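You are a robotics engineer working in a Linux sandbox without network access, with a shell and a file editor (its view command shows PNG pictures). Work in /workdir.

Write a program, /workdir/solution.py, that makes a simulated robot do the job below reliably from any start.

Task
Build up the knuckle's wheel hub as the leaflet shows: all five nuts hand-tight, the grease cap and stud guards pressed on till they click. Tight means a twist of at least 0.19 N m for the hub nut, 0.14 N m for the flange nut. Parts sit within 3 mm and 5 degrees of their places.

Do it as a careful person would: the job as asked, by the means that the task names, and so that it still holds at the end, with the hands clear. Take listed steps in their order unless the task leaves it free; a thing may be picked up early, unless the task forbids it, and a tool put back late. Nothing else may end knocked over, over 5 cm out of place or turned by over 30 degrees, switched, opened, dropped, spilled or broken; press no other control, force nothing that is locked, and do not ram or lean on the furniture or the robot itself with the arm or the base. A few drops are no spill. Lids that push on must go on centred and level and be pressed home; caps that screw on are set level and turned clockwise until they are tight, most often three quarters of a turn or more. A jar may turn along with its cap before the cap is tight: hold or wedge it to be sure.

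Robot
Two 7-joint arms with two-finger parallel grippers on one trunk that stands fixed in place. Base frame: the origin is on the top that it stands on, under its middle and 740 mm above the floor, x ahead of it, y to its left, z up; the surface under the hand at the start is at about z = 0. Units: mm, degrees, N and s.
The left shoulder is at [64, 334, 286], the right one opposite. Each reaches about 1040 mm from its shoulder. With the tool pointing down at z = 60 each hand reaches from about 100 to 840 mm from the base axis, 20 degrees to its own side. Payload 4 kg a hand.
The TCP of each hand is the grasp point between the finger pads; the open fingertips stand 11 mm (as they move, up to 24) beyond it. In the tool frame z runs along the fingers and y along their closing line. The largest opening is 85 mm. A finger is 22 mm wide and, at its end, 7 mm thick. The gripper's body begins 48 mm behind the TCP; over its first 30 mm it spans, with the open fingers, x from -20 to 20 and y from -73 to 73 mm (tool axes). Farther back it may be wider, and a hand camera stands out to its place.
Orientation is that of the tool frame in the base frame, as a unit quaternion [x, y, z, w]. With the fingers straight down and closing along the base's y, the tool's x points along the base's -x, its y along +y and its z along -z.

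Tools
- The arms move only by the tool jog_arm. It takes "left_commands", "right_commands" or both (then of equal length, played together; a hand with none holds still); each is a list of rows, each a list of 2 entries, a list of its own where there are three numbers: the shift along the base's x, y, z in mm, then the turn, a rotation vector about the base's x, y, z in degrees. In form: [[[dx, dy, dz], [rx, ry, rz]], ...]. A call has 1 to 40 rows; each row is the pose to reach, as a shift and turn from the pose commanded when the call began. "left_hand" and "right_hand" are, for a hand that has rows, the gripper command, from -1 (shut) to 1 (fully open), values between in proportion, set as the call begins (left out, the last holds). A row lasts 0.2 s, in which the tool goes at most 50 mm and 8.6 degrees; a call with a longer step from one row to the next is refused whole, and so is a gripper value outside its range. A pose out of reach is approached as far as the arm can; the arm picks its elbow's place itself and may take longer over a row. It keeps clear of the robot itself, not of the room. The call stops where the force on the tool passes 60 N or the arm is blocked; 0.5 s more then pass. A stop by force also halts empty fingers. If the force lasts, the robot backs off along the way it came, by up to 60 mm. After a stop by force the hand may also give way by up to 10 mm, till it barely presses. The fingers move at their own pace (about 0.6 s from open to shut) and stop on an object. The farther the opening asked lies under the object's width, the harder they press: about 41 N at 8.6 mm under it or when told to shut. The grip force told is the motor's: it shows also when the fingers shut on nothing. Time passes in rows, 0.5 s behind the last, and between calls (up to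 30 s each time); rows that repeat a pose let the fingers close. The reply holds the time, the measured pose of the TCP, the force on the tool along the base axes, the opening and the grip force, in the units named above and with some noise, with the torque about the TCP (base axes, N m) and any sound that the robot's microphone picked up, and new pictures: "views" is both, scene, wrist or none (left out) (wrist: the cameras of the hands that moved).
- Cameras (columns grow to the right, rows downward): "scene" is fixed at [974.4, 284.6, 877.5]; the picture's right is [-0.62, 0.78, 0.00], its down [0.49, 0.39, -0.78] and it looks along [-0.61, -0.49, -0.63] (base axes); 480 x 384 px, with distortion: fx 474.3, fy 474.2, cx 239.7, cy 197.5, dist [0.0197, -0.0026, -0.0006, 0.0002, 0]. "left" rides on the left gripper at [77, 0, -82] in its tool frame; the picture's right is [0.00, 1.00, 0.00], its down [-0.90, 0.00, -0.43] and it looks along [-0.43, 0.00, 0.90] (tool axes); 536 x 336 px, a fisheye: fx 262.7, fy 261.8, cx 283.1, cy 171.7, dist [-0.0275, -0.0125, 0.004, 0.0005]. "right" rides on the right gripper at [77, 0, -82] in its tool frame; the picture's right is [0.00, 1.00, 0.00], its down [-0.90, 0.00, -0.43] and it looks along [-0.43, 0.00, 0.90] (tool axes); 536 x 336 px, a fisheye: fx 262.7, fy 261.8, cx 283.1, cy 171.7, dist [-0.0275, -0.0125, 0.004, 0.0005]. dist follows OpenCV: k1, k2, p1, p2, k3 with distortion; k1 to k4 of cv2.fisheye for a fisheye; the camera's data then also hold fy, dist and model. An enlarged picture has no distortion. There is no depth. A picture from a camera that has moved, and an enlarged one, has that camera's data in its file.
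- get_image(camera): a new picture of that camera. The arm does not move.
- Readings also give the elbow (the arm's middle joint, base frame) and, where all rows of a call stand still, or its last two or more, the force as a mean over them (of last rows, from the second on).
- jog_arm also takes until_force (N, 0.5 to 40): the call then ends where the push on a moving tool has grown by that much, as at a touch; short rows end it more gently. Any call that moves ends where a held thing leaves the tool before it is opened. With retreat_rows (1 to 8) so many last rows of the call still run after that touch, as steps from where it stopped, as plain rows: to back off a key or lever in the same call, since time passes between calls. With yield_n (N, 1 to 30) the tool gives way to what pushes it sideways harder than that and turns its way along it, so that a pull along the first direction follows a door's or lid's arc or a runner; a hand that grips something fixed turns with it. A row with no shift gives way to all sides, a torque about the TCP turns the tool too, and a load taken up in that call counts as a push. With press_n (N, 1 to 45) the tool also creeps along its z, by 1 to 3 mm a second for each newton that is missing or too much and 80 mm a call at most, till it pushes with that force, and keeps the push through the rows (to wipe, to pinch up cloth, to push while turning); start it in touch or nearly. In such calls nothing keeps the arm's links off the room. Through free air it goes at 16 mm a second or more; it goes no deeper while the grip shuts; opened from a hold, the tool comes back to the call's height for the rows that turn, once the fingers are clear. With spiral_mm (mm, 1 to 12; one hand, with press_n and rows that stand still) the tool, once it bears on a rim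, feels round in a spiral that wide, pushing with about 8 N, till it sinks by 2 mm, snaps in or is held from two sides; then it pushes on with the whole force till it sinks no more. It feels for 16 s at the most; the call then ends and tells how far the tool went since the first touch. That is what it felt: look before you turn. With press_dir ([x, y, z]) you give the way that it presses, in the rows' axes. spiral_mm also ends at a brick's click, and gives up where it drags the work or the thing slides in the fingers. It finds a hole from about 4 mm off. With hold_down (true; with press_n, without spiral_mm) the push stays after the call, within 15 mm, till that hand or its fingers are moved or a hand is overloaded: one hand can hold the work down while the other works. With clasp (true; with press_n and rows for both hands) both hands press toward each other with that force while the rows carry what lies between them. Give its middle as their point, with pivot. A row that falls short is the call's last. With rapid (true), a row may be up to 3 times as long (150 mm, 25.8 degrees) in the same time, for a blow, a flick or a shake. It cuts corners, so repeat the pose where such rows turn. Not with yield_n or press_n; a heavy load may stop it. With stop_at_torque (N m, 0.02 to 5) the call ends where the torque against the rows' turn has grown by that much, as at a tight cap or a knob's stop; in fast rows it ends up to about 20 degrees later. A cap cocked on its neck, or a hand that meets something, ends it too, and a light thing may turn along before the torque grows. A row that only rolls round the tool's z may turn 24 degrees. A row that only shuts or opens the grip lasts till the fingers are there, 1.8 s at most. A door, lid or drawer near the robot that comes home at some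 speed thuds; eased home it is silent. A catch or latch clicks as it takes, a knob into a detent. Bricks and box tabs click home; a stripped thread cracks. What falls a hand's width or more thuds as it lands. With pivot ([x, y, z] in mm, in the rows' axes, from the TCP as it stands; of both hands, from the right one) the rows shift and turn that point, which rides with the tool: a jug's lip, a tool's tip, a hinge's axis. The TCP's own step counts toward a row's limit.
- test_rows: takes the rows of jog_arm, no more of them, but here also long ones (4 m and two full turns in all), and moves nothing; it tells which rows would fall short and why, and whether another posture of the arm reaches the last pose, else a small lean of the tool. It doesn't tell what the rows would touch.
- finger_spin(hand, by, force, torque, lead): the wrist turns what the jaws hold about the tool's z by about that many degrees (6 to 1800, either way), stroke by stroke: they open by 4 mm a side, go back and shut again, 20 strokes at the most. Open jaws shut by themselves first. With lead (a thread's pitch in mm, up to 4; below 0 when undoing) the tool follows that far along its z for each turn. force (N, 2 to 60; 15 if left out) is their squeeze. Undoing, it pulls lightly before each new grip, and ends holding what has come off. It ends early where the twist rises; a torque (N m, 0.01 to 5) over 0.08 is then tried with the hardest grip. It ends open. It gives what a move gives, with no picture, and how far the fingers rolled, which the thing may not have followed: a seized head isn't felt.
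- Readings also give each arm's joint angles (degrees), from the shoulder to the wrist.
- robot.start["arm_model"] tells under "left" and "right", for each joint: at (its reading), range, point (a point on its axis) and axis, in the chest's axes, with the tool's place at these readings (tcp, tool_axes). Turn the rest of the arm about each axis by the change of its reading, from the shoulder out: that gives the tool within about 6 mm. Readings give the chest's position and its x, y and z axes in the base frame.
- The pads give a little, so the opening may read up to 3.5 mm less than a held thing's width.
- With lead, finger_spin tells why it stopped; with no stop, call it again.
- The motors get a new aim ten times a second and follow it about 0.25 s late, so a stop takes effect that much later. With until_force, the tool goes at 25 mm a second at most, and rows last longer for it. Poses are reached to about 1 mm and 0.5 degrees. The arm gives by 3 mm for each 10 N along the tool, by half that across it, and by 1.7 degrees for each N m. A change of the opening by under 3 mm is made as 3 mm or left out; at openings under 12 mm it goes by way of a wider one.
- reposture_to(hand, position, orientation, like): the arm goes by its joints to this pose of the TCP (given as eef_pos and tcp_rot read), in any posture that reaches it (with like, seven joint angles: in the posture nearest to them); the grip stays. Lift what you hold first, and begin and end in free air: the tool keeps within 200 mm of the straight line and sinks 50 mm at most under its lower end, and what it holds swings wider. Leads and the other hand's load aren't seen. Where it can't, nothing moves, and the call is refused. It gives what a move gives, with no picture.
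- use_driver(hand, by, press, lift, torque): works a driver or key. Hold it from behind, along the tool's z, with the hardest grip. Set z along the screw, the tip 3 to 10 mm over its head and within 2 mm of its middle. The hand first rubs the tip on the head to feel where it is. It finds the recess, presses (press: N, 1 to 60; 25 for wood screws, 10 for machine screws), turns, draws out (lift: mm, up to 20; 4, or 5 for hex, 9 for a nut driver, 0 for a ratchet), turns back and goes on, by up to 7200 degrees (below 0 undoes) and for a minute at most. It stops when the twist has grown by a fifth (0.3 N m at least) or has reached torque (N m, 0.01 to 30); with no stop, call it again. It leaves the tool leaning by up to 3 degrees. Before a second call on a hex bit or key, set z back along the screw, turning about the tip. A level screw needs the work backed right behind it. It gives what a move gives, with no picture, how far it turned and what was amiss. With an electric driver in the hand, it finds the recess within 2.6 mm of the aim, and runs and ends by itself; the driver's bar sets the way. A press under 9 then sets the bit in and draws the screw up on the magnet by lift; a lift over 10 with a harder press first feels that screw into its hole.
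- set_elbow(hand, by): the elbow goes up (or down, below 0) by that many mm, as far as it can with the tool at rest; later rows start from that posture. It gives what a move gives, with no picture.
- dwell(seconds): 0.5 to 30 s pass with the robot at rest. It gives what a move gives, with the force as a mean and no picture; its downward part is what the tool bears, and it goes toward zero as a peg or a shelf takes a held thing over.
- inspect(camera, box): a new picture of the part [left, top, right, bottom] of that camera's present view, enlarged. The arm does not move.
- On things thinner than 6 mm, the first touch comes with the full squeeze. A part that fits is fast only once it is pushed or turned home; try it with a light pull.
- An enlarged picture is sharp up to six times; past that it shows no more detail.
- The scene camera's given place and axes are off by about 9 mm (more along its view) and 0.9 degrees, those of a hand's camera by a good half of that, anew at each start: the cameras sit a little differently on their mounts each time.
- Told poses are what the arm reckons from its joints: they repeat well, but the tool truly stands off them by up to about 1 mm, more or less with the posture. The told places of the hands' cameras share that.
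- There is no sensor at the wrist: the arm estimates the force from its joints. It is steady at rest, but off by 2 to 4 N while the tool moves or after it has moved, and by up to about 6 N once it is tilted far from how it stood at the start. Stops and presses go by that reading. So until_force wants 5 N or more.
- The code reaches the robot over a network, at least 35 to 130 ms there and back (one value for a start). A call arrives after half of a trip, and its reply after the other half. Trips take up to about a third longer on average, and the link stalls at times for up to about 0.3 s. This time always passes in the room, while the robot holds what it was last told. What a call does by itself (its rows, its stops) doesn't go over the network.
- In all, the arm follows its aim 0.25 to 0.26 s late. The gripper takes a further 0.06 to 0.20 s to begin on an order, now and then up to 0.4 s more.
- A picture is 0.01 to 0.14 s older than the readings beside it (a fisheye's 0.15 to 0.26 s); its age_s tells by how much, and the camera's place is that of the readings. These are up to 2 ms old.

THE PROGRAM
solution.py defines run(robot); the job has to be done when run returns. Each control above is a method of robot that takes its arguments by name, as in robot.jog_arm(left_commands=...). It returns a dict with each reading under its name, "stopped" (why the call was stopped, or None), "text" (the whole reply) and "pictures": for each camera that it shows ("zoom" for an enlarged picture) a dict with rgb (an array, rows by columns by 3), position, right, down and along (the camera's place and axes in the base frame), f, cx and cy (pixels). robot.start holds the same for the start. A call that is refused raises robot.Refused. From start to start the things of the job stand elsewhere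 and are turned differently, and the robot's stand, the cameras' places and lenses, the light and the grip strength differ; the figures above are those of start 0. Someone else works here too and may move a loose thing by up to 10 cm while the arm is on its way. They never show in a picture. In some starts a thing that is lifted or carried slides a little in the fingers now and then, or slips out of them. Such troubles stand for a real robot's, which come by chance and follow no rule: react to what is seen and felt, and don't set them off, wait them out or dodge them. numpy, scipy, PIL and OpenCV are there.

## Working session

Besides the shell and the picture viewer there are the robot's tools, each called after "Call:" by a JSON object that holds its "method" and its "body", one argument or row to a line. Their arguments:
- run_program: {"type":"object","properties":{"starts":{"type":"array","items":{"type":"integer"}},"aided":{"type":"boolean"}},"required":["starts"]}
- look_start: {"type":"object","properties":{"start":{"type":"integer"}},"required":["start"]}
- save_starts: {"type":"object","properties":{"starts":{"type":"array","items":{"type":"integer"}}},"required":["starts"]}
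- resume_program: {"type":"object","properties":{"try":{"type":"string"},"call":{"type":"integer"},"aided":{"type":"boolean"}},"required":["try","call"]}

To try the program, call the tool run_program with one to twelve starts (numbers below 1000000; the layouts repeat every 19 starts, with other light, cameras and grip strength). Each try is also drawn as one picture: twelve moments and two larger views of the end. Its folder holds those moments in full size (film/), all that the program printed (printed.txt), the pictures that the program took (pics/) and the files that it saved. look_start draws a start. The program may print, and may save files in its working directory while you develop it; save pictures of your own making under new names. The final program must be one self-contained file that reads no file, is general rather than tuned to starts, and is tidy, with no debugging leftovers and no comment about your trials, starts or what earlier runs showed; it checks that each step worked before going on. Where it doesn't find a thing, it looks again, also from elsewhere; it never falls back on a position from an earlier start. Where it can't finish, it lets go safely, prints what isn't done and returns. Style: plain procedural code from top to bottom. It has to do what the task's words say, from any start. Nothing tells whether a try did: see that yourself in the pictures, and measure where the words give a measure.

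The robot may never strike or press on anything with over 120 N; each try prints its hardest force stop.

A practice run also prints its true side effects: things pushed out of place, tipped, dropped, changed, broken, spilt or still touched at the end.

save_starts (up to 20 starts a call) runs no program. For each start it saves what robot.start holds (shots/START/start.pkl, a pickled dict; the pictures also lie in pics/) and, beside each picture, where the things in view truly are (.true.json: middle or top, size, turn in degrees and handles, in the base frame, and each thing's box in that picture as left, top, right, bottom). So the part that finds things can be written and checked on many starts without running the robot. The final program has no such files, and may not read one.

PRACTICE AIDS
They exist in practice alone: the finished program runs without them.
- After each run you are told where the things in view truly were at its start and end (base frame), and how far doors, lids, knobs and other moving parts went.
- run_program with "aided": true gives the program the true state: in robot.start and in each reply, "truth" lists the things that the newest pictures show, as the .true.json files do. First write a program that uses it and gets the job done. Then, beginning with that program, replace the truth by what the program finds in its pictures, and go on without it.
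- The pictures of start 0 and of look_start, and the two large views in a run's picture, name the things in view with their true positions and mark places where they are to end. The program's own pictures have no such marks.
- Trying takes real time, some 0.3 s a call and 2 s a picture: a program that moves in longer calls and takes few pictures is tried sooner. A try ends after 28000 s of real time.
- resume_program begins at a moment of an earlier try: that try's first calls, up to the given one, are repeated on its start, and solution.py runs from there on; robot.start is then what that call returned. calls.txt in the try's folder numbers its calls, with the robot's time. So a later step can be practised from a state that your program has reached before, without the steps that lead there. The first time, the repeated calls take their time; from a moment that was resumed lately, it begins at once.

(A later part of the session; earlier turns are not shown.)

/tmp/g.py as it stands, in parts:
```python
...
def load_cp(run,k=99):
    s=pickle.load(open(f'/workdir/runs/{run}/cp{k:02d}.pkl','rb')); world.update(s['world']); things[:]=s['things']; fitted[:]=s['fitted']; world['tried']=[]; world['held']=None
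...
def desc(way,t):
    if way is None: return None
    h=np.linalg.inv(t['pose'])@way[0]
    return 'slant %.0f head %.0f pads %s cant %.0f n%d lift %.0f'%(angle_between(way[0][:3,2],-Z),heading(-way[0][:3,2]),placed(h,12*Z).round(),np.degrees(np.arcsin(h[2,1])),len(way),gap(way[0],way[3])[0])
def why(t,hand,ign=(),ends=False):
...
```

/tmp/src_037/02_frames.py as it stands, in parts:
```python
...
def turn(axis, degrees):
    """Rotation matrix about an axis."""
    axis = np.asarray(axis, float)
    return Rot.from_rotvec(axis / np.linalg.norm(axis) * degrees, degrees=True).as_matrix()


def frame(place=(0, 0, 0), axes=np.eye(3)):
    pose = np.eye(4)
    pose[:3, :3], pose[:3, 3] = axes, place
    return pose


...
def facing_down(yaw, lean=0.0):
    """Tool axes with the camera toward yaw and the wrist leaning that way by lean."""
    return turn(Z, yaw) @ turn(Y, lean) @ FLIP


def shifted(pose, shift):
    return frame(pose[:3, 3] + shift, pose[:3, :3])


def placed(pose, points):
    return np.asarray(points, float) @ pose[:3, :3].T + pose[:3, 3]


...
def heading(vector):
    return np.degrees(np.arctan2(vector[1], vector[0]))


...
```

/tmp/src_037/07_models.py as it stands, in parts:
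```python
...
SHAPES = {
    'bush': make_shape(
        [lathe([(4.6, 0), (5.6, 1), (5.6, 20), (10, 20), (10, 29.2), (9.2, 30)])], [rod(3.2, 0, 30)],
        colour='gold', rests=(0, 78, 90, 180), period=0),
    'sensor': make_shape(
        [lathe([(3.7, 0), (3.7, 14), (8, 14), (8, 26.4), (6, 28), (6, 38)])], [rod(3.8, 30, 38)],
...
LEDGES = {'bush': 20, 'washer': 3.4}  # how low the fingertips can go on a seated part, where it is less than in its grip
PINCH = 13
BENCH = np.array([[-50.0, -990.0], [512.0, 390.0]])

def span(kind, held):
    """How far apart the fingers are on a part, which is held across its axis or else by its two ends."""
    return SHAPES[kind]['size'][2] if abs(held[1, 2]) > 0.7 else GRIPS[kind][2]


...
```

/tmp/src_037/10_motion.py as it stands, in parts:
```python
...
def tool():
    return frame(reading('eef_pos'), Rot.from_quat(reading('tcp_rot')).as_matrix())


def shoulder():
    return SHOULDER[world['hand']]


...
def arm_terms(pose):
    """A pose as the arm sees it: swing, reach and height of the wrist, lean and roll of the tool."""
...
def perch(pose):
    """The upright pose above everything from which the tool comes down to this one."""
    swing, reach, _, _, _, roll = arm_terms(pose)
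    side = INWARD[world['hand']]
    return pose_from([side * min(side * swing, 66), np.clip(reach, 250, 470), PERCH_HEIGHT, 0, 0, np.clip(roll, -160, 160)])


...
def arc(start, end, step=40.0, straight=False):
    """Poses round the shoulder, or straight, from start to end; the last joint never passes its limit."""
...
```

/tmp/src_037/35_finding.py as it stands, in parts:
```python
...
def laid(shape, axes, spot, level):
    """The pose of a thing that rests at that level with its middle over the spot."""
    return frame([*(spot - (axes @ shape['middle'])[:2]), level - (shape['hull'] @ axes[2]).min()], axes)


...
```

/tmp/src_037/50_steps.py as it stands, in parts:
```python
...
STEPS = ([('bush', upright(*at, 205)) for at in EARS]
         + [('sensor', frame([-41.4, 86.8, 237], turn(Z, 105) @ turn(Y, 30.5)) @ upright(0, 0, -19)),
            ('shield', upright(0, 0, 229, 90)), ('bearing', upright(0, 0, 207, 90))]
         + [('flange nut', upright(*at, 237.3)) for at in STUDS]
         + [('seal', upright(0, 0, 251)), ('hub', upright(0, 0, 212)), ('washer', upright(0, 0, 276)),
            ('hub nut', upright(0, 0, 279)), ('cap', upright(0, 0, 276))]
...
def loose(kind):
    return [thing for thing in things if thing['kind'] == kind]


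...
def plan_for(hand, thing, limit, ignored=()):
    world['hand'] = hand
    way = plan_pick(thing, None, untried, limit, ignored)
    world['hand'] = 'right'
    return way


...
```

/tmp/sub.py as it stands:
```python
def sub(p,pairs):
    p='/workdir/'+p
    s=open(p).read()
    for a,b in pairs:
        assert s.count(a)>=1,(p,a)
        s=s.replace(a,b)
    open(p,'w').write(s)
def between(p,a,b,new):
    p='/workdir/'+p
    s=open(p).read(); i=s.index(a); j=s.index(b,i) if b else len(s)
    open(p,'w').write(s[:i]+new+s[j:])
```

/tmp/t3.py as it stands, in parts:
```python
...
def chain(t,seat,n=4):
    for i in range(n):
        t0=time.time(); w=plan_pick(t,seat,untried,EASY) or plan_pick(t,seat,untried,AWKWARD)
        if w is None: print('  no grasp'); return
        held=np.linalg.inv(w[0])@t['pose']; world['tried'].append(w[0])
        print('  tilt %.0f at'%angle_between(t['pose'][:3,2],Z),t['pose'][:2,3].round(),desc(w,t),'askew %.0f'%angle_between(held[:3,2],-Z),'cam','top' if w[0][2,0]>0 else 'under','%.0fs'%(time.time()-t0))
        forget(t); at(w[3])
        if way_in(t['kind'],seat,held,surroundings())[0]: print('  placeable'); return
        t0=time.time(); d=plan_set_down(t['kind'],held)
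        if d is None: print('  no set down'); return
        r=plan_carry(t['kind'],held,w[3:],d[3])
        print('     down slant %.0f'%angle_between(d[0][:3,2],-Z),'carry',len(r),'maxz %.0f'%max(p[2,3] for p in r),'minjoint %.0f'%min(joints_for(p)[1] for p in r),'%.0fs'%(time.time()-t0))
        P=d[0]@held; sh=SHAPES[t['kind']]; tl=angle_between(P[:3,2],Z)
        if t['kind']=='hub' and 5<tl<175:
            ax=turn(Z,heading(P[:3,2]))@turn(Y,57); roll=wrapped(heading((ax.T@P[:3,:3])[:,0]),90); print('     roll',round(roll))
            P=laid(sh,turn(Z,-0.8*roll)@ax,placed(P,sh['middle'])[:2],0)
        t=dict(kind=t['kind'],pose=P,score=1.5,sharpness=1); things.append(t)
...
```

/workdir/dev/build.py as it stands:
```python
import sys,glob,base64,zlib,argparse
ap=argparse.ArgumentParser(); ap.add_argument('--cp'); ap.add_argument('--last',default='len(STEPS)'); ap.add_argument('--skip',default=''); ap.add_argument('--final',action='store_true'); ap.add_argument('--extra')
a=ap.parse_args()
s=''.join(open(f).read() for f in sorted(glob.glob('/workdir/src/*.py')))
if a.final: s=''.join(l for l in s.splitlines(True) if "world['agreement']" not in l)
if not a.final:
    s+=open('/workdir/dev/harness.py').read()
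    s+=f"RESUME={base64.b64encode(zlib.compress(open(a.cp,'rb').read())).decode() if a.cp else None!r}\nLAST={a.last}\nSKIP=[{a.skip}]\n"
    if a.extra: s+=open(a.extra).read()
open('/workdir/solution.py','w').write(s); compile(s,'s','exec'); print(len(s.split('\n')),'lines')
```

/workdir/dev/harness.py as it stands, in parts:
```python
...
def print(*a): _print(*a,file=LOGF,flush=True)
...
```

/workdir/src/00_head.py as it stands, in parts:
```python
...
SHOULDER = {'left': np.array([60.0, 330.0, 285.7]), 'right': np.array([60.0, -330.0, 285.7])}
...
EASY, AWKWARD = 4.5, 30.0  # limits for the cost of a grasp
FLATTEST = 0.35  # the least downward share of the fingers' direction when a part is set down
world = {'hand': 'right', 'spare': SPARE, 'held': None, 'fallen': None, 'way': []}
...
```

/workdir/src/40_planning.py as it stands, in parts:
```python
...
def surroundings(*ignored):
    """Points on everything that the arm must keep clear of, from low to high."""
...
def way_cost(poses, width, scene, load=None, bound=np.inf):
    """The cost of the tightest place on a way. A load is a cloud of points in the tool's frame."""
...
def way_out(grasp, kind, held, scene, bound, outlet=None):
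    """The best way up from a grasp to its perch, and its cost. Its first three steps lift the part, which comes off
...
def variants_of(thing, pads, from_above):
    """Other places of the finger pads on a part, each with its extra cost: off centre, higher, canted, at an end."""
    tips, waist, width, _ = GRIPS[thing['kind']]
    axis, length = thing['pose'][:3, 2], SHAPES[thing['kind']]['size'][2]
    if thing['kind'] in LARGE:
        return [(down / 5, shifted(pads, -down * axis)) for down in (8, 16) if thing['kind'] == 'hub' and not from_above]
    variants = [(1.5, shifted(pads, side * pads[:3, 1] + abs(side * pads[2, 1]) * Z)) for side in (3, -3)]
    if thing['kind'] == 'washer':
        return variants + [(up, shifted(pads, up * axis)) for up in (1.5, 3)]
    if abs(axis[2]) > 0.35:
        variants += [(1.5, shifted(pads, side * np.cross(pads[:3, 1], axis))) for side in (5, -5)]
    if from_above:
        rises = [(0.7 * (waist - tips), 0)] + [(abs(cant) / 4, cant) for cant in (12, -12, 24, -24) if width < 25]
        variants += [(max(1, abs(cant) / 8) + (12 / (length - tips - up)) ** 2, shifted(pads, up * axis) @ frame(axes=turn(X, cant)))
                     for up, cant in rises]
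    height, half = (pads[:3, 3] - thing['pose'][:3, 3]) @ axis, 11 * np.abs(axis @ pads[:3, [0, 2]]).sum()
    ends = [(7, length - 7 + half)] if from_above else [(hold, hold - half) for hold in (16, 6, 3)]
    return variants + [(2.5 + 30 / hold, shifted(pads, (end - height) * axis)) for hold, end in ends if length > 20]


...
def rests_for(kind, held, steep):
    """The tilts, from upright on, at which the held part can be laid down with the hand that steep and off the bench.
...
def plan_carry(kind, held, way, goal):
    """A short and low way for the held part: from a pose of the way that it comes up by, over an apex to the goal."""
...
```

```bash
cd /workdir; export OMP_NUM_THREADS=1 OPENBLAS_NUM_THREADS=1; cat > /tmp/e2.py <<'E'
exec(open('/tmp/sub.py').read())
between('src/40_planning.py',"def plan_set_down(","def plan_carry(",'''def next_way(spot, rest, lying):
    """Roughly the way up from the next grasp of a part that is set down like this."""
    grasp = frame([*spot, 40], facing_down(heading(-rest[:3, 2]), -45 * lying))
    back = grasp @ frame(-70 * Z)
    return [grasp, back] + arc(back, perch(back), 60)


def plan_set_down(kind, held):
    """The way up from a free spot of the bench where the held part can rest as upright as may be, or None."""
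    shape, scene, roll = SHAPES[kind], surroundings(), arm_terms(tool())[5]
    spots = np.array([(x, y) for x in range(160, 440, 25) for y in range(-760, 260, 25)], float)
    spots = spots[(np.abs(cdist(spots, [SHOULDER['right'][:2], shoulder()[:2]]) - 465) < 185).all(1)]
    room = np.minimum(cKDTree(scene['points'][:, :2]).query(spots)[0], BENCH[1, 0] - spots[:, 0])
    merit = np.minimum(room, 70 + shape['size'].max() / 2) - 0.04 * np.linalg.norm(spots - tool()[:2, 3], axis=1)
    merit -= sum(8 * (np.linalg.norm(spots - grasp[:2, 3], axis=1) < 80) for grasp in world['tried'][:-1])
    options = [*product(rests_for(kind, held, 0.55), (0.3, 1.5)), *product(rests_for(kind, held, FLATTEST), (1.5, 6))]
    for (tilt, axes, drop), bound in sorted(options, key=lambda option: option[0][0] == 180):
        for spot in spots[np.argsort(-merit)[:60 if bound < 1 else 120:4]]:
            rests = [laid(shape, turn(Z, yaw) @ axes, spot, drop) for yaw in range(0, 360, 30)]
            for rest in sorted(rests, key=lambda rest: abs(arm_terms(rest @ np.linalg.inv(held))[5] - roll)):
                handy = bound > 2 or way_cost(next_way(spot, rest, 0 < tilt < 180), 50, scene, bound=bound / 3) < bound
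                way = handy and way_out(rest @ np.linalg.inv(held), kind, held, scene, bound)[0]
                if way:
                    return way
    return None


''')
E
python3 /tmp/e2.py; python3 /tmp/t3.py; sed -n '/=== step 10/,/=== step 11/p' runs/037_start1016/trace.txt | head -40 | cut -c1-200
```

```text
037_start1018 99
  tilt 180 at [ 234. -760.] slant 55 head 0 pads [-2.  3. 33.] cant -0 n27 lift 30 askew 125 cam under 7s
     down slant 68 carry 24 maxz 82 minjoint 14 0s
     roll -30
  tilt 57 at [ 216. -786.] slant 47 head 54 pads [ 1. -0. 46.] cant -0 n30 lift 3 askew 10 cam under 1s
  placeable
037_start1018 10
  tilt 54 at [ 299. -111.] slant 33 head 51 pads [ 5. -0. 14.] cant -0 n25 lift 30 askew 85 cam under 4s
     down slant 28 carry 29 maxz 79 minjoint 24 1s
     roll 0
  tilt 57 at [319. 218.] slant 47 head -60 pads [ 1. -0. 46.] cant 0 n30 lift 3 askew 10 cam top 1s
  placeable
037_start1016 10
  tilt 53 at [ 211. -113.] slant 33 head 99 pads [ 5.  0. 22.] cant -0 n27 lift 3 askew 85 cam under 2s
     down slant 28 carry 59 maxz 327 minjoint 20 8s
     roll 0
  tilt 57 at [ 282. -601.] slant 42 head 30 pads [ 1. -0. 47.] cant 0 n28 lift 3 askew 15 cam under 1s
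  placeable
037_start1019 10
  tilt 59 at [229.   3.] slant 44 head -50 pads [ 4.  1. 31.] cant -0 n29 lift 3 askew 100 cam top 1s
     down slant 43 carry 58 maxz 348 minjoint 11 6s
     roll -15
  tilt 57 at [ 361. -581.] slant 47 head 42 pads [ 1.  0. 46.] cant -0 n29 lift 3 askew 10 cam under 1s
  placeable
(322, 214)
  tilt 180 at [322. 214.] slant 55 head -15 pads [-3.  3. 33.] cant -0 n28 lift 30 askew 125 cam under 3s
     down slant 68 carry 66 maxz 370 minjoint 11 7s
     roll -45
  tilt 57 at [ 348. -556.] slant 47 head -114 pads [ 1. -0. 46.] cant 0 n29 lift 3 askew 10 cam under 1s
  placeable
(360, -585)
  tilt 180 at [ 360. -585.] slant 55 head 0 pads [-2.  3. 33.] cant -0 n26 lift 30 askew 125 cam under 6s
     down slant 68 carry 28 maxz 82 minjoint 16 0s
     roll -30
  tilt 57 at [ 379. -559.] slant 47 head -126 pads [ 1. -0. 46.] cant 0 n29 lift 3 askew 10 cam under 1s
  placeable
(200, 60)
  tilt 180 at [200.  60.] slant 55 head 30 pads [-0.  4. 33.] cant -0 n26 lift 30 askew 125 cam under 8s
     down slant 68 carry 70 maxz 408 minjoint 13 12s
     roll 0
  tilt 57 at [ 388. -569.] slant 47 head -150 pads [ 1.  0. 46.] cant 0 n30 lift 3 askew 10 cam under 1s
  placeable
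=== step 10 call 380 wall 2235 hub
381 jog_ar 3  t1462 [ 368.4 -297.3  429.8] F [-2.1  1.9 -0.3] op 66.0 0 q3 -9 
382 repost 0  t1465 [ 222.5 -111.1  430.3] F [-2.8  0.8  0.4] op 66.0 0 q3 -3 
383 jog_ar 9  t1468 [ 223.1 -112.   135.4] F [-3.5  1.5  1.2] op 65.6 0 q3 -2 
384 look
385 jog_ar 8  t1476 [ 222.2 -111.5  430. ] F [-3.4  2.1  1.3] op 65.6 0 q3 -4 
386 jog_ar 4  t1477 [ 219.4 -107.   430.2] F [-2.6 -0.3  0.8] op 66.0 0 q3 -3 
387 jog_ar 5  t1479 [ 215.9 -101.6  430. ] F [-0.8 -0.6  0.2] op 66.0 0 q3 -2 
388 jog_ar 9  t1481 [ 215.  -103.3  136.6] F [-2.3  1.5  0.4] op 66.0 0 q3 0 
389 look
390 jog_ar 8  t1485 [ 215.6 -101.7  430. ] F [-3.5  0.6  0. ] op 66.0 0 q3 -2 
   PICK hub [ 211.2 -112.6   13.9] yaw -78.5 axis [ 21.7 -40.6] tilt 54 slant 33 askew 85
391 jog_ar 7  t1491 [233.7  61.3 430.2] F [-3.6  0.9  0.1] op 66.0 0 q3 -6 
392 jog_ar 18 {'right_hand': 0.69} t1495 [213.3 -80.1 110.8] F [-2.4  1.7  2.2] op 71.6 0 q3 -5 
393 look
394 jog_ar 4  t1498 [ 216.7 -109.5   59.5] F [-3.1  2.   0.8] op 71.6 0 q3 -2 
395 jog_ar 6 {'until_force': 14} t1500 [ 218.7 -124.2   33.3] F [-2.6  0.9  3.2] op 71.6 0 q3 -2 
396 jog_ar 1 {'right_hand': -1.0} t1502 [ 218.7 -124.1   33.3] F [-2.8  0.9  2.6] op 35.5 32 q3 -2 
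397 jog_ar 3  t1503 [ 218.7 -124.6   34.6] F [-3.1  2.1 -5.4] op 35.5 32 q3 -2 
398 look
   INHAND hub shift [0.3 0.3 0.8] turn [ 0.1 -0.6  0.5] rel [-104.   186.7   14.5] yaw -78.3 axis [ 21.3 -40.6] q 0.43
Going on after trouble with the hub: there is no room to set the hub down
399 jog_ar 18  t1526 [221.9 -78.2 208.1] F [-3.9  0.5 -7.5] op 35.5 32 q3 0 
400 jog_ar 7  t1528 [ 228.3 -114.5  240.7] F [-1.4  0.7 -8. ] op 35.5 32 q3 7 
401 jog_ar 7  t1530 [ 234.9 -150.5  274.2] F [-2.5  2.2 -8. ] op 35.5 32 q3 10 
402 jog_ar 7  t1532 [ 243.1 -186.1  309.3] F [-3.3  1.  -6.2] op 35.5 32 q3 10 
403 jog_ar 8  t1534 [ 251.3 -226.4  347.3] F [-2.6  2.1 -6.8] op 35.5 32 q3 6 
404 jog_ar 33  t1542 [ 320.5 -568.6   46.4] F [-2.7  0.7 -5.1] op 35.5 32 q3 130 
405 jog_ar 4 {'until_force': 8} t1543 [ 320.1 -568.8   33.3] F [-3.9 -0.1 -2.7] op 35.5 32 q3 133 
406 jog_ar 1 {'right_hand': 0.65} t1544 [ 320.2 -568.8   32.6] F [-2.6 -0.6  1.3] op 70.4 0 q3 133 
407 set_el 0 {'by': 200} t1548 [ 320.3 -568.8   32.7] F [-4.  1.  1.] op 70.4 0 q3 170 
408 jog_ar 24  t1553 [ 168.9 -655.4  430.6] F [-0.6  0.2  0. ] op 70.4 0 q3 143 
   PICK hub [ 307.2 -576.2   14.1] yaw 29.7 axis [41.6 24.2] tilt 57 slant 52 askew 5
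409 repost 0  t1562 [ 525.9 -390.9  429.8] F [-2.7  0.5  1.5] op 70.4 0 q3 0 
410 jog_ar 11 {'right_hand': 0.69} t1565 [ 452.4 -462.2  241.8] F [-0.7  1.7  0.4] op 73.3 0 q3 4 
411 jog_ar 10 {'right_hand': 0.69} t1567 [ 400.1 -519.5  102.4] F [-4.7  3.   2.6] op 73.3 0 q3 9 
412 look
413 jog_ar 4  t1599 [ 366.4 -541.1   65.6] F [-3.4  0.2  2.1] op 73.3 0 q3 10 
414 jog_ar 2  t1600 [ 368.2 -540.8   66. ] F [-2.   1.2  1.6] op 73.3 0 q3 10 
415 jog_ar 6 {'until_force': 14} t1602 [ 348.2 -553.1   46.1] F [-2.4  2.2 -0.1] op 73.3 0 q3 10 
```

```bash
cd /workdir; export OMP_NUM_THREADS=1 OPENBLAS_NUM_THREADS=1; cat /tmp/plan_all.py; cat dev/harness.py | tail -50; python3 dev/build.py --skip 0,1,2,3,4,5,6,7,8,9 --last 11
```

```text
exec(open('/tmp/g.py').read())
for run in sys.argv[1:]:
    load_cp(run,0); world['spare']=SPARE; msg=[]; T=time.time()
    for kind,seat in STEPS:
        seat=world['knuckle']@seat; choice=sorted(loose(kind),key=lambda t:-t['pose'][2,2].round(1)); res=None; t0=time.time()
        if not choice: msg.append(kind+' none'); continue
        for limit in (EASY,AWKWARD):
            for t in choice:
                way=plan_pick(t,seat,untried,limit)
                if way: res=('R',limit,t,way); break
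            if res: break
            for t in choice:
                way=plan_for('left',t,limit)
                if way: res=('L',limit,t,way); break
                others=[o for o in things if o is not t and o['kind'] in GRIPS]
                way=plan_for('right',t,limit,others) or plan_for('left',t,limit,others)
                if way: res=('C',limit,t,way); break
            if res: break
        if res is None: msg.append(kind+' FAIL'); t=choice[0]
        else:
            h,limit,t,way=res; held=np.linalg.inv(way[0])@t['pose']; serves=way_in(kind,seat,held,surroundings(t))[0] is not None
            if h!='R' or limit!=EASY or not serves or kind=='hub' or angle_between(way[0][:3,2],-Z)>24: msg.append(f"{kind} {h}{'' if limit==EASY else '!'} {t['pose'][:2,3].round().astype(int)} tilt {angle_between(t['pose'][:3,2],Z):.0f} {desc(way,t).split(' n')[0]}{'' if serves else ' REGRASP'} {time.time()-t0:.0f}s")
        forget(t); fitted.append(dict(kind=kind,pose=seat))
    print(run,int(run.split('start')[1])%19,'%.0fs'%(time.time()-T)); [print('    ',m) for m in msg]
        if t['name'].endswith(world.get('kind','#')) and (t['centre'][2]>100 or t['tilt']>5) and not any(np.linalg.norm(placed(f['pose'],SHAPES[f['kind']]['middle'])-t['centre'])<4 for f in fitted): print('   TRUTH',t['name'],t['centre'],t['yaw'],t['tilt'],t['foot_top_z'])
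    return v
def pp(P): return f"{P[:3,3]} yaw {heading(P[:3,0]):.1f} axis {np.degrees(P[:2,2])}"
_in_hand=in_hand
def in_hand(kind,held):
    world['agreement']=-1
    try: h=_in_hand(kind,held)
    except RuntimeError: print('   INHAND failed q',world['agreement']); raise
    pass; VIEWS[-1]['fits'].append((kind,tool()@held,tool()@h))
    d=np.linalg.inv(world['knuckle'])@tool()@h
    print('   INHAND',kind,'shift',h[:3,3]-held[:3,3],'turn',Rot.from_matrix(h[:3,:3]@held[:3,:3].T).as_rotvec(degrees=True),'rel',pp(d),'q %.2f'%world['agreement'])
    return h
_on_seat=on_seat
def on_seat(kind,seat):
    p=_on_seat(kind,seat)
    if p is not None: VIEWS[-1]['fits'].append((kind,seat,p))
    print('   ONSEAT',kind,None if p is None else (pp(np.linalg.inv(world['knuckle'])@p),np.array(standing(seat,p))),'q %.2f'%world['agreement'])
    return p
_pick=pick
def pick(thing,seat,way):
    h=np.linalg.inv(way[0])@thing['pose']
    print('   PICK',thing['kind'],pp(thing['pose']),'tilt %.0f slant %.0f askew %.0f'%(angle_between(thing['pose'][:3,2],Z),angle_between(way[0][:3,2],-Z),angle_between(h[:3,2],-Z)))
    return _pick(thing,seat,way)
_take=take_stock
def take_stock(v):
    before={id(t):(t['kind'],t['pose']) for t in things}; keep=list(things); _take(v)
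    for t in keep:
        if not any(t is o for o in things): print('   GONE',t['kind'],t['pose'][:3,3])
    for t in things:
        if id(t) not in before or before[id(t)][0]!=t['kind'] or angle_between(before[id(t)][1][:3,2],t['pose'][:3,2])>20: print('   NEW',t['kind'],t['pose'][:3,3],'tilt %.0f s %.2f'%(angle_between(t['pose'][:3,2],Z),t['score']))
    VIEWS[-1]['fits']+=[(t['kind'],t['pose'],t['pose']) for t in things]
def checkpoint(step):
    state=dict(world={k:v for k,v in world.items() if k!='robot'},things=things,fitted=fitted,step=step,n=N[0])
    pickle.dump(state,open(f'cp{step:02d}.pkl','wb')); pickle.dump(VIEWS,open('views.pkl','wb'))
    print(f'=== step {step} call {N[0]} wall {time.time()-T0:.0f}',STEPS[step][0] if step<len(STEPS) else '')
def run(robot):
    world.update(robot=robot,held=None,way=[]); readings.update(robot.start); first=0
    try:
        if RESUME:
            s=pickle.loads(zlib.decompress(base64.b64decode(RESUME))); world.update(s['world']); things[:]=s['things']; fitted[:]=s['fitted']; first=s['step']; N[0]=s['n']
        if RESUME: fitted.extend(dict(kind=k,pose=world['knuckle']@q) for k,q in STEPS[len(fitted):first])
        else: prepare(robot)
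        for step in range(first,LAST):
            checkpoint(step); kind,seat=STEPS[step]; world['kind']=kind
            if step not in SKIP: install(kind,seat_of(kind,seat))
            else: fitted.append(dict(kind=kind,pose=world['knuckle']@seat))
        checkpoint(LAST); say('finished at',readings['clock'],'wall',round(time.time()-T0))
    except Exception:
        print(traceback.format_exc()); say(traceback.format_exc()[-150:]); say('failed in step',world.get('kind'),readings['clock'])
    pickle.dump(VIEWS,open('views.pkl','wb')); checkpoint(99); globals()['CAP']=1e9; let_go()
1946 lines
```

Call:
{"method": "run_program", "body": {
  "starts": [1018,1019]
}}

```text
start 1018: the program ran to its end; ended at 1871 s after 544 calls; force stops 0; side effects: kh hub on the floor; picture: runs/038_start1018/film.png
truly, at the start (base frame, mm): splash shield middle [178.0, -582.0, 8.0], turned -83.0 degrees; bearing unit middle [375.0, -564.0, 24.0], turned -172.0 degrees; grease seal middle [416.0, -712.0, 4.0], turned -168.0 degrees; wheel hub middle [273.0, -127.0, 36.0], turned 49.0 degrees; hub washer middle [215.0, 85.0, 14.0], turned 90.0 degrees; guide bush middle [475.0, -37.0, 15.0], turned 87.0 degrees; guide bush middle [384.0, 8.0, 15.0], turned -15.0 degrees; speed sensor middle [267.0, -20.0, 8.0], turned 153.0 degrees; flange nut middle [105.0, -89.0, 7.0], turned 52.0 degrees; flange nut middle [365.0, 242.0, 7.0], turned 62.0 degrees; flange nut middle [288.0, 152.0, 7.0], turned -128.0 degrees; flange nut middle [286.0, 41.0, 7.0], turned 126.0 degrees; hub nut middle [195.0, 170.0, 7.0], turned -158.0 degrees; grease cap middle [412.0, 77.0, 12.0], turned -25.0 degrees; stud guard middle [459.0, -166.0, 13.0], turned -147.0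 degrees; stud guard middle [421.0, -257.0, 13.0], turned -73.0 degrees
truly, at the end (base frame, mm): splash shield middle [178.0, -582.0, 8.0], turned -83.0 degrees; bearing unit middle [375.0, -564.0, 24.0], turned -172.0 degrees; grease seal middle [416.0, -712.0, 4.0], turned -168.0 degrees; wheel hub middle [3015.0, -528.0, -706.0], turned 87.0 degrees; hub washer middle [215.0, 85.0, 14.0], turned 90.0 degrees; guide bush middle [475.0, -37.0, 15.0], turned 87.0 degrees; guide bush middle [384.0, 8.0, 15.0], turned -15.0 degrees; speed sensor middle [267.0, -20.0, 8.0], turned 153.0 degrees; flange nut middle [105.0, -89.0, 7.0], turned 52.0 degrees; flange nut middle [365.0, 242.0, 7.0], turned 62.0 degrees; flange nut middle [288.0, 152.0, 7.0], turned -128.0 degrees; flange nut middle [286.0, 41.0, 7.0], turned 126.0 degrees; hub nut middle [195.0, 170.0, 7.0], turned -158.0 degrees; grease cap middle [412.0, 77.0, 12.0], turned -25.0 degrees; stud guard middle [459.0, -166.0, 13.0], turned -147.0 degrees; stud guard middle [421.0, -257.0, 13.0], turned -73.0 degrees
^^^^^
  File "solution.py", line 1812, in install
    raise RuntimeError(f'the {kind} could not be fitted')
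RuntimeError: the hub could not be fitted

failed in step hub 1860.2

start 1019: the program ran to its end; ended at 304 s after 130 calls; force stops 0; side effects: none; picture: runs/038_start1019/film.png
truly, at the start (base frame, mm): splash shield middle [225.0, -552.0, 8.0], turned 124.0 degrees; bearing unit middle [432.0, -491.0, 24.0], turned 41.0 degrees; grease seal middle [444.0, -682.0, 4.0], turned 132.0 degrees; wheel hub middle [219.0, 34.0, 34.0], turned 108.0 degrees; hub washer middle [215.0, 85.0, 14.0], turned 90.0 degrees; guide bush middle [354.0, -136.0, 15.0], turned 124.0 degrees; guide bush middle [144.0, 149.0, 15.0], turned -73.0 degrees; speed sensor middle [205.0, -283.0, 29.0], turned -10.0 degrees; flange nut middle [154.0, -112.0, 7.0], turned -106.0 degrees; flange nut middle [346.0, 178.0, 7.0], turned 4.0 degrees; flange nut middle [431.0, -366.0, 7.0], turned 138.0 degrees; flange nut middle [468.0, -273.0, 7.0], turned -92.0 degrees; hub nut middle [399.0, 77.0, 7.0], turned 106.0 degrees; grease cap middle [480.0, -108.0, 12.0], turned -148.0 degrees; stud guard middle [455.0, -196.0, 13.0], turned 44.0 degrees; stud guard middle [394.0, -185.0, 13.0], turned 124.0 degrees
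truly, at the end (base frame, mm): splash shield middle [225.0, -552.0, 8.0], turned 124.0 degrees; bearing unit middle [432.0, -491.0, 24.0], turned 41.0 degrees; grease seal middle [444.0, -682.0, 4.0], turned 132.0 degrees; wheel hub middle [315.0, -300.0, 242.0], turned 90.0 degrees; hub washer middle [215.0, 85.0, 14.0], turned 90.0 degrees; guide bush middle [354.0, -136.0, 15.0], turned 124.0 degrees; guide bush middle [144.0, 149.0, 15.0], turned -73.0 degrees; speed sensor middle [205.0, -283.0, 29.0], turned -10.0 degrees; flange nut middle [154.0, -112.0, 7.0], turned -106.0 degrees; flange nut middle [346.0, 178.0, 7.0], turned 4.0 degrees; flange nut middle [431.0, -366.0, 7.0], turned 138.0 degrees; flange nut middle [468.0, -273.0, 7.0], turned -92.0 degrees; hub nut middle [399.0, 77.0, 7.0], turned 106.0 degrees; grease cap middle [480.0, -108.0, 12.0], turned -148.0 degrees; stud guard middle [455.0, -196.0, 13.0], turned 44.0 degrees; stud guard middle [394.0, -185.0, 13.0], turned 124.0 degrees
finished at 302.3 wall 316
```

```bash
cd /workdir; sed -n '/=== step 10/,$p' runs/038_start1018/trace.txt | head -90 | cut -c1-230
```

```text
=== step 10 call 69 wall 109 hub
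70 jog_ar 3  t123 [313.4 -10.5 430. ] F [-0.2 -0.2 -0.4] op 85.3 0 q3 -6 
71 jog_ar 3  t124 [315.1 -98.5 430.7] F [-1.   1.6 -0.5] op 85.3 0 q3 -1 
72 jog_ar 9  t127 [314.9 -98.4 137.9] F [-0.4 -0.3  0.6] op 85.3 0 q3 0 
73 look
74 jog_ar 8  t131 [314.7 -97.8 430.7] F [-0.7  0.5  0.6] op 85.3 0 q3 -1 
75 jog_ar 4  t132 [306.3 -94.3 430.1] F [-0.9  0.1  0.3] op 85.3 0 q3 -3 
76 jog_ar 5  t134 [295.2 -91.8 430.3] F [ 0.3 -0.1  0.1] op 85.3 0 q3 -6 
77 jog_ar 9  t136 [295.  -91.3 137.9] F [-0.5  0.   0.7] op 85.3 0 q3 -3 
78 look
79 jog_ar 8  t142 [295.  -91.7 430.9] F [ 0.2 -0.3  0.7] op 85.3 0 q3 -5 
   PICK hub [ 298.4 -110.7   14.3] yaw -130.4 axis [-39.1 -24.5] tilt 54 slant 33 askew 85
80 jog_ar 6  t148 [338.  -45.  430.1] F [-0.2  0.1 -0.2] op 85.3 0 q3 -6 
81 jog_ar 7  t150 [385.9   8.3 430.6] F [-0.3  0.5 -0.1] op 85.3 0 q3 -14 
82 jog_ar 17 {'right_hand': 0.69} t154 [304.7 -95.9 110.7] F [-0.7  2.1  0.6] op 72.0 0 q3 -13 
83 look
84 jog_ar 5  t159 [ 291.2 -113.7   48.4] F [-0.6  2.4  0.6] op 72.0 0 q3 -12 
85 jog_ar 3 {'until_force': 14} t160 [ 291.3 -113.6   29.2] F [0.3 3.  0.9] op 72.0 0 q3 -12 
86 jog_ar 1 {'right_hand': -1.0} t162 [ 291.7 -114.    29.5] F [2.2 1.1 1.3] op 35.7 26 q3 -12 
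87 jog_ar 3  t163 [ 290.5 -113.7   59. ] F [-0.3  1.1 -4.2] op 35.7 26 q3 -12 
88 look
   INHAND hub shift [  6.   -0.1 -12.7] turn [ -0.2 -41.6  -0.3] rel [-18.  191.4  57.7] yaw -24.2 axis [-44.1 -36.3] q 0.73
89 jog_ar 21  t172 [373.9 -18.1 386.2] F [ 0.4  2.7 -6.8] op 34.9 26 q3 -10 
90 jog_ar 7  t175 [369.  -55.5 386.1] F [-0.4  0.5 -6. ] op 34.9 26 q3 -2 
91 jog_ar 7  t177 [364.3 -94.6 386.7] F [-0.1  2.3 -7.5] op 34.9 26 q3 4 
92 jog_ar 7  t178 [ 362.6 -120.   386.9] F [-0.7  0.8  0.9] op 0.0 19 q3 8 heard: thud | stopped in row 6 (right hand): the held thing left the tool
Going on after trouble with the hub: stopped in row 6 (right hand): the held thing left the tool; the commanded pose is now the measured one
93 jog_ar 6  t180 [ 357.5 -152.4  386.1] F [0.1 0.9 0.9] op 0.0 19 q3 12 heard: thud
94 jog_ar 7  t182 [ 353.3 -191.4  386.7] F [-0.1  1.2  0.5] op 0.0 19 q3 15 
95 jog_ar 7  t184 [ 348.8 -228.7  386.9] F [0.4 1.5 0.8] op 0.0 20 q3 18 
96 jog_ar 7  t186 [ 344.9 -268.4  386.4] F [-0.4  1.8 -0.6] op 0.0 19 q3 19 
97 jog_ar 7  t188 [ 338.8 -306.4  385.9] F [-0.1  1.3  0.8] op 0.0 19 q3 20 
98 jog_ar 7  t190 [ 327.7 -408.1  323.9] F [-0.3  0.8 -0.1] op 0.0 20 q3 29 
99 jog_ar 6  t192 [ 316.9 -495.6  269.1] F [ 0.7  1.4 -0.2] op 0.0 19 q3 36 
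100 jog_ar 7  t194 [ 306.8 -583.6  216.2] F [-0.3  2.9  0.3] op 0.0 19 q3 41 
101 jog_ar 8  t196 [ 295.2 -685.5  151.7] F [ 0.9  2.3 -0.4] op 0.0 19 q3 35 
102 set_el 0 {'by': 200} t198 [ 295.1 -685.3  152.2] F [0.9 2.6 0.1] op 0.0 19 q3 4 
103 jog_ar 12  t201 [ 298.6 -737.1  128.6] F [-0.1  2.6 -0.7] op 0.0 19 q3 2 
104 jog_ar 20  t206 [ 410.5 -542.   430. ] F [ 0.2 -0.3  0.2] op 0.0 19 q3 -17 
105 repost 0  t209 [ 462.2 -257.7  430.2] F [-0.4 -0.2 -0.3] op 0.0 19 q3 -1 
106 repost 0  t212 [313.6 -10.7 430.3] F [-0.6  0.3 -0.4] op 0.0 19 q3 -2 
107 jog_ar 4  t213 [300.7 -90.7 360. ] F [-0.9  2.3  0.8] op 0.0 19 q3 -2 
108 look
109 jog_ar 3  t232 [313.4 -10.9 430.1] F [-0.4 -0.4  0. ] op 0.0 19 q3 -3 
110 jog_ar 7  t234 [430.6 -60.3 430. ] F [-0.8  0.9  0.5] op 0.0 19 q3 8 
111 jog_ar 2  t235 [429.3 -59.4 400.6] F [-0.3  1.5  0.6] op 0.0 19 q3 10 
112 look
113 jog_ar 1  t254 [430.  -60.5 429.7] F [ 0.5  0.3 -0.3] op 0.0 19 q3 10 
114 repost 0  t256 [179.9 -90.3 430. ] F [ 1.2  0.7 -0.5] op 0.0 19 q3 -5 
115 jog_ar 2  t257 [179.9 -90.1 400.2] F [0.2 1.  0.9] op 0.0 19 q3 -6 
116 look
117 jog_ar 1  t272 [180.3 -90.2 430.6] F [-0.5  0.4 -0.7] op 0.0 19 q3 -6 
118 repost 0  t276 [ 507.3 -297.8  429.5] F [-0.9  0.5  0.1] op 0.0 19 q3 0 
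119 jog_ar 3  t277 [ 478.7 -299.9  400.4] F [0.  0.2 0.8] op 0.0 19 q3 0 
120 look
121 jog_ar 2  t293 [ 507.6 -297.8  430. ] F [-0.3  0.2  0. ] op 0.0 19 q3 0 
122 jog_ar 7  t295 [ 398.  -242.6  430.7] F [-0.5  0.6  0.4] op 0.0 20 q3 -10 
123 jog_ar 7  t297 [ 287.2 -225.2  429.9] F [-0.5  0.1  0. ] op 0.0 19 q3 -12 
124 jog_ar 4  t298 [ 190.2 -269.9  400.1] F [ 0.9 -0.1  0.6] op 0.0 19 q3 -7 
125 look
   NEW flange nut [ 279.5 -175.8   20.7] tilt 92 s 1.49
126 jog_ar 3  t314 [ 287.6 -225.   430.5] F [1.1 0.4 0.1] op 0.0 20 q3 -11 
127 repost 0  t318 [352.8  38.1 430. ] F [-0.5 -0.6  0.4] op 0.0 20 q3 -2 
128 jog_ar 4  t320 [409.5 109.9 390.5] F [-0.7 -0.6  1.1] op 0.0 19 q3 -2 
129 look
130 jog_ar 3  t335 [352.6  37.6 429.2] F [-0.2  0.8  0.1] op 0.0 19 q3 -3 
131 jog_ar 3  t337 [250.9  99.9 430.7] F [0.4 0.2 0.1] op 0.0 20 q3 -8 
132 jog_ar 4  t338 [170.  129.5 399.9] F [0.4 0.4 0.1] op 0.0 19 q3 -10 
133 look
   GONE hub nut [196.3 171.9  -0.4]
134 jog_ar 3  t354 [252.2  98.8 430.5] F [-0.8  0.1 -1.6] op 0.0 20 q3 -6 
135 repost 0  t357 [ 462.  -239.4  430.3] F [-1.   2.1 -0.1] op 0.0 19 q3 0 
136 repost 0  t360 [ 330.  -560.1  430. ] F [ 0.   0.4 -0.3] op 0.0 19 q3 7 
137 jog_ar 2  t361 [ 329.4 -560.   400.5] F [-0.3  0.1  0.2] op 0.0 19 q3 7 
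138 look
139 jog_ar 1  t370 [ 330.8 -560.1  430.4] F [-0.2  0.5  0.1] op 0.0 19 q3 7 
140 jog_ar 3  t371 [ 400.  -639.6  429.6] F [-1.2  1.4 -0.8] op 0.0 19 q3 3 
141 jog_ar 2  t372 [ 399.6 -640.2  399.5] F [-1.1  1.2 -0.6] op 0.0 19 q3 3 
142 look
143 jog_ar 1  t373 [ 400.1 -639.6  431.1] F [ 0.1 -0.3 -0.8] op 0.0 19 q3 3 
144 jog_ar 6  t376 [ 190.3 -640.5  429.3] F [0.1 0.2 1.3] op 0.0 19 q3 14 
145 jog_ar 2  t377 [ 190.9 -639.8  401.1] F [0.  0.7 0.5] op 0.0 19 q3 14 
146 look
147 jog_ar 1  t386 [ 188.8 -640.1  428.6] F [-0.3 -0.2  0.4] op 0.0 19 q3 15 
148 repost 0  t388 [ 254.8 -758.   429.6] F [-0.8  0.2 -0.9] op 0.0 19 q3 2 
149 jog_ar 2  t389 [ 259.8 -770.3  400.7] F [-1.4  1.5  0.1] op 0.0 20 q3 2 
150 look
151 jog_ar 1  t397 [ 254.3 -757.6  430.2] F [-0.2 -0.2  0.4] op 0.0 19 q3 2 
152 repost 0  t400 [ 476.7 -422.6  429.5] F [ 0.2 -1.4  0.5] op 0.0 19 q3 0 
153 repost 0  t403 [352.6 -80.6 430.1] F [-0.8 -0.1  0. ] op 0.0 19 q3 -2 
```

```bash
cd /workdir; export OMP_NUM_THREADS=1 OPENBLAS_NUM_THREADS=1; python3 - <<'E'
exec(open('/tmp/sub.py').read())
sub('src/40_planning.py',[("return [(down / 5, shifted(pads, -down * axis)) for down in (8, 16) if thing['kind'] == 'hub' and not from_above]",
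"return [(4.0, shifted(pads, -6 * axis))] * (thing['kind'] == 'hub' and not from_above)  # any lower, its weight swings it")])
E
cat > /tmp/t5.py <<'E'
exec(open('/tmp/t3.py').read().split("if __name__")[0])
for run in sys.argv[1:]:
    load_cp(run,10); world['spare']=4.0; world['hand']='right'; print(run)
    t=loose('hub')[0]; why(t,'right'); 
    w=plan_for('left',t,AWKWARD); print('  left',desc(w,t))
    chain(t,world['knuckle']@STEPS[10][1])
E
(timeout 200 python3 /tmp/t5.py 037_start1018 038_start1018 028_start87 > /tmp/o1 &  timeout 200 python3 /tmp/t5.py 037_start1016 033_start142 037_start1019 > /tmp/o2; wait); cat /tmp/o1 /tmp/o2 | cut -c1-250
```

```text
037_start1018
right {'hand': 30, 'way': 6, 'ok': 1, 'own': 85, 'joints': 104} [(3.3, 1.4, 11.6, 62, 43, False), (3.2, 1.6, 10.8, 57, 44, False), (2.6, 1.9, 10.0, 52, 45, False), (1.9, 1.5, 7.6, 62, 43, False)]
  left slant 47 head 46 pads [ 5. -0. 25.] cant 0 n33 lift 12
  tilt 54 at [ 299. -111.] slant 47 head 46 pads [ 5. -0. 25.] cant 0 n30 lift 12 askew 100 cam top 1s
     down slant 43 carry 66 maxz 323 minjoint 5 5s
     roll 0
  tilt 57 at [ 282. -601.] slant 42 head 30 pads [ 1. -0. 47.] cant 0 n28 lift 3 askew 15 cam under 1s
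  placeable
038_start1018
right {'way': 7, 'hand': 26, 'ok': 3, 'own': 85, 'joints': 105} [(3.3, 1.7, 10.8, 57, 44, False), (3.0, 1.5, 11.6, 62, 43, False), (2.9, 1.9, 10.0, 52, 45, False), (2.3, 1.5, 7.6, 62, 43, False)]
  left slant 42 head 48 pads [ 5. -0. 24.] cant -0 n29 lift 12
  tilt 54 at [ 299. -112.] slant 42 head 48 pads [ 5. -0. 24.] cant -0 n27 lift 12 askew 95 cam under 1s
     down slant 38 carry 70 maxz 385 minjoint 18 7s
     roll 0
  tilt 57 at [ 269. -788.] slant 47 head 60 pads [ 1. -0. 46.] cant -0 n30 lift 3 askew 10 cam top 0s
  placeable
028_start87
right {'hand': 29, 'way': 2, 'ok': 4, 'own': 86, 'joints': 105} [(2.2, 2.6, 9.5, 48, 44, True), (2.2, 2.3, 10.0, 52, 43, True), (1.7, 2.0, 10.8, 57, 42, True), (1.3, 3.2, 9.2, 43, 46, False)]
  left slant 57 head 42 pads [ 4. -0. 32.] cant 0 n33 lift 12
  tilt 53 at [ 298. -113.] slant 57 head 42 pads [ 4. -0. 32.] cant 0 n30 lift 12 askew 110 cam top 1s
     down slant 53 carry 81 maxz 385 minjoint 5 6s
     roll 0
  tilt 57 at [ 313. -594.] slant 47 head -150 pads [ 1. -0. 46.] cant -0 n30 lift 3 askew 10 cam under 0s
  placeable
037_start1016
right {'hand': 32, 'way': 3, 'ok': 8, 'own': 101, 'joints': 82} [(6.9, 29.9, 5.2, 43, 103, False), (6.9, 14.5, 5.2, 43, 103, False), (6.6, 15.3, 8.7, 37, 126, True), (5.9, 27.6, 9.0, 38, 102, True)]
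  left None
  tilt 53 at [ 211. -113.] slant 47 head 105 pads [ 5. -0. 31.] cant -0 n30 lift 3 askew 100 cam under 1s
     down slant 43 carry 65 maxz 370 minjoint 16 7s
     roll 0
  tilt 57 at [ 282. -601.] slant 42 head 30 pads [ 1. -0. 47.] cant 0 n28 lift 3 askew 15 cam under 1s
  placeable
Traceback (most recent call last):
  File "/tmp/t5.py", line 3, in <module>
    load_cp(run,10); world['spare']=4.0; world['hand']='right'; print(run)
    ~~~~~~~^^^^^^^^
  File "<string>", line 4, in load_cp
FileNotFoundError: [Errno 2] No such file or directory: '/workdir/runs/033_start142/cp10.pkl'
```

```bash
cd /workdir; export OMP_NUM_THREADS=1 OPENBLAS_NUM_THREADS=1; python3 - <<'E'
exec(open('/tmp/sub.py').read())
sub('src/07_models.py',[("""    return SHAPES[kind]['size'][2] if abs""","""    if kind == 'hub' and held[2, 2] > -0.4 and placed(np.linalg.inv(held), 12 * Z)[2] < 38:
        return SHAFT
    return SHAPES[kind]['size'][2] if abs"""),("PINCH = 13\n","PINCH, SHAFT = 13, 36  # the openings for fishing out a bush, and on the hub's shaft\n")])
E
sed -i 's/load_cp(run,10)/load_cp(run,10 if os.path.exists(f"runs\/{run}\/cp10.pkl") else 0)/; 1i import os' /tmp/t5.py
cat >> /tmp/t5.py <<'E'
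    t=None
E
sed -i "s/print('  tilt %.0f at'/print('  room %.1f'%hand_room(w[0],opening_for(t,w),surroundings(t)['points']),'span',span(t['kind'],held),'tilt %.0f at'/" /tmp/t3.py
(timeout 200 python3 /tmp/t5.py 037_start1018 038_start1018 028_start87 037_start1019 > /tmp/o1 &  timeout 200 python3 /tmp/t5.py 037_start1016 033_start142 034_start1000 > /tmp/o2; wait); cat /tmp/o1 /tmp/o2 | cut -c1-250
```

```text
037_start1018
right {'hand': 21, 'way': 7, 'ok': 7, 'own': 87, 'joints': 104} [(9.4, 1.9, 10.0, 52, 45, False), (8.2, 1.7, 6.8, 57, 44, False), (7.7, 2.3, 9.5, 47, 46, True), (6.4, 1.6, 10.8, 57, 44, False)]
  left slant 47 head 46 pads [ 5. -0. 31.] cant 0 n33 lift 3
  room 4.5 span 36 tilt 54 at [ 299. -111.] slant 47 head 46 pads [ 5. -0. 31.] cant 0 n30 lift 3 askew 100 cam top 2s
     down slant 43 carry 75 maxz 385 minjoint 5 11s
     roll 0
  room 20.0 span 62 tilt 57 at [ 282. -601.] slant 42 head 30 pads [ 1. -0. 47.] cant 0 n28 lift 3 askew 15 cam under 1s
  placeable
038_start1018
right {'way': 10, 'hand': 19, 'ok': 5, 'own': 87, 'joints': 105} [(8.7, 1.9, 10.0, 52, 45, False), (7.7, 1.7, 6.8, 57, 44, False), (7.0, 2.3, 9.5, 47, 46, True), (6.1, 1.7, 10.8, 57, 44, False)]
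  left slant 38 head 49 pads [ 5. -0. 24.] cant -0 n28 lift 3
  room 3.7 span 36 tilt 54 at [ 299. -112.] slant 38 head 49 pads [ 5. -0. 24.] cant -0 n27 lift 3 askew 90 cam under 2s
     down slant 33 carry 70 maxz 386 minjoint 19 9s
     roll 0
  room 20.0 span 62 tilt 57 at [ 269. -788.] slant 47 head 60 pads [ 1. -0. 46.] cant 0 n30 lift 3 askew 10 cam top 0s
  placeable
028_start87
right {'hand': 23, 'way': 2, 'ok': 8, 'own': 88, 'joints': 105} [(6.1, 2.6, 9.5, 48, 44, True), (5.7, 2.3, 6.0, 52, 43, True), (5.2, 2.0, 6.8, 57, 42, False), (4.6, 3.2, 9.2, 43, 46, True)]
  left slant 48 head 44 pads [ 5. -0. 31.] cant 0 n30 lift 3
  room 4.0 span 36 tilt 53 at [ 298. -113.] slant 48 head 44 pads [ 5. -0. 31.] cant 0 n29 lift 3 askew 100 cam top 1s
     down slant 43 carry 55 maxz 346 minjoint 6 7s
     roll 0
  room 20.0 span 62 tilt 57 at [ 257. -626.] slant 47 head 30 pads [ 1.  0. 46.] cant 0 n30 lift 3 askew 10 cam under 1s
  placeable
037_start1019
right {'joints': 112, 'own': 100, 'arm': 3, 'hand': 13, 'ok': 6} [(7.2, 18.4, 9.4, 39, -48, True), (6.3, 17.6, 5.7, 44, -50, True), (5.5, 18.4, 9.4, 39, -48, True), (4.2, 17.6, 5.7, 44, -50, True)]
  left slant 44 head -50 pads [ 4.  1. 31.] cant -0 n27 lift 3
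  room 6.3 span 36 tilt 59 at [229.   3.] slant 44 head -50 pads [ 4.  1. 31.] cant -0 n29 lift 3 askew 100 cam top 1s
     down slant 43 carry 55 maxz 348 minjoint 11 7s
     roll -15
  room 20.0 span 62 tilt 57 at [ 361. -581.] slant 47 head 42 pads [ 1.  0. 46.] cant -0 n29 lift 3 askew 10 cam under 1s
  placeable
037_start1016
right {'hand': 37, 'way': 4, 'own': 103, 'joints': 82} [(3.4, 29.9, 5.2, 43, 103, False), (3.4, 14.5, 5.2, 43, 103, False), (1.4, 27.6, 9.0, 38, 102, False), (1.4, 16.5, 9.0, 38, 102, False)]
  left None
  no grasp
033_start142
right {'hand': 38, 'way': 4, 'own': 101, 'joints': 81} [(3.3, 30.0, 5.2, 42, 103, False), (3.3, 14.9, 5.2, 42, 103, False), (1.6, 27.6, 9.0, 37, 101, False), (1.6, 16.9, 9.0, 37, 101, False)]
  left None
  no grasp
034_start1000
right {'joints': 109, 'own': 97, 'arm': 5, 'hand': 14, 'ok': 3} [(5.1, 18.0, 9.4, 41, -49, True), (4.2, 5.9, 5.7, 46, -51, True), (2.4, 18.0, 9.4, 41, -49, True)]
  left slant 46 head -51 pads [ 4.  1. 31.] cant -0 n28 lift 3
  room 4.2 span 36 tilt 56 at [228.   5.] slant 46 head -51 pads [ 4.  1. 31.] cant -0 n30 lift 3 askew 100 cam top 1s
     down slant 43 carry 51 maxz 331 minjoint 13 10s
     roll -15
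  room 20.0 span 62 tilt 57 at [ 336. -606.] slant 47 head 42 pads [ 1.  0. 46.] cant 0 n29 lift 3 askew 10 cam under 1s
  placeable
```

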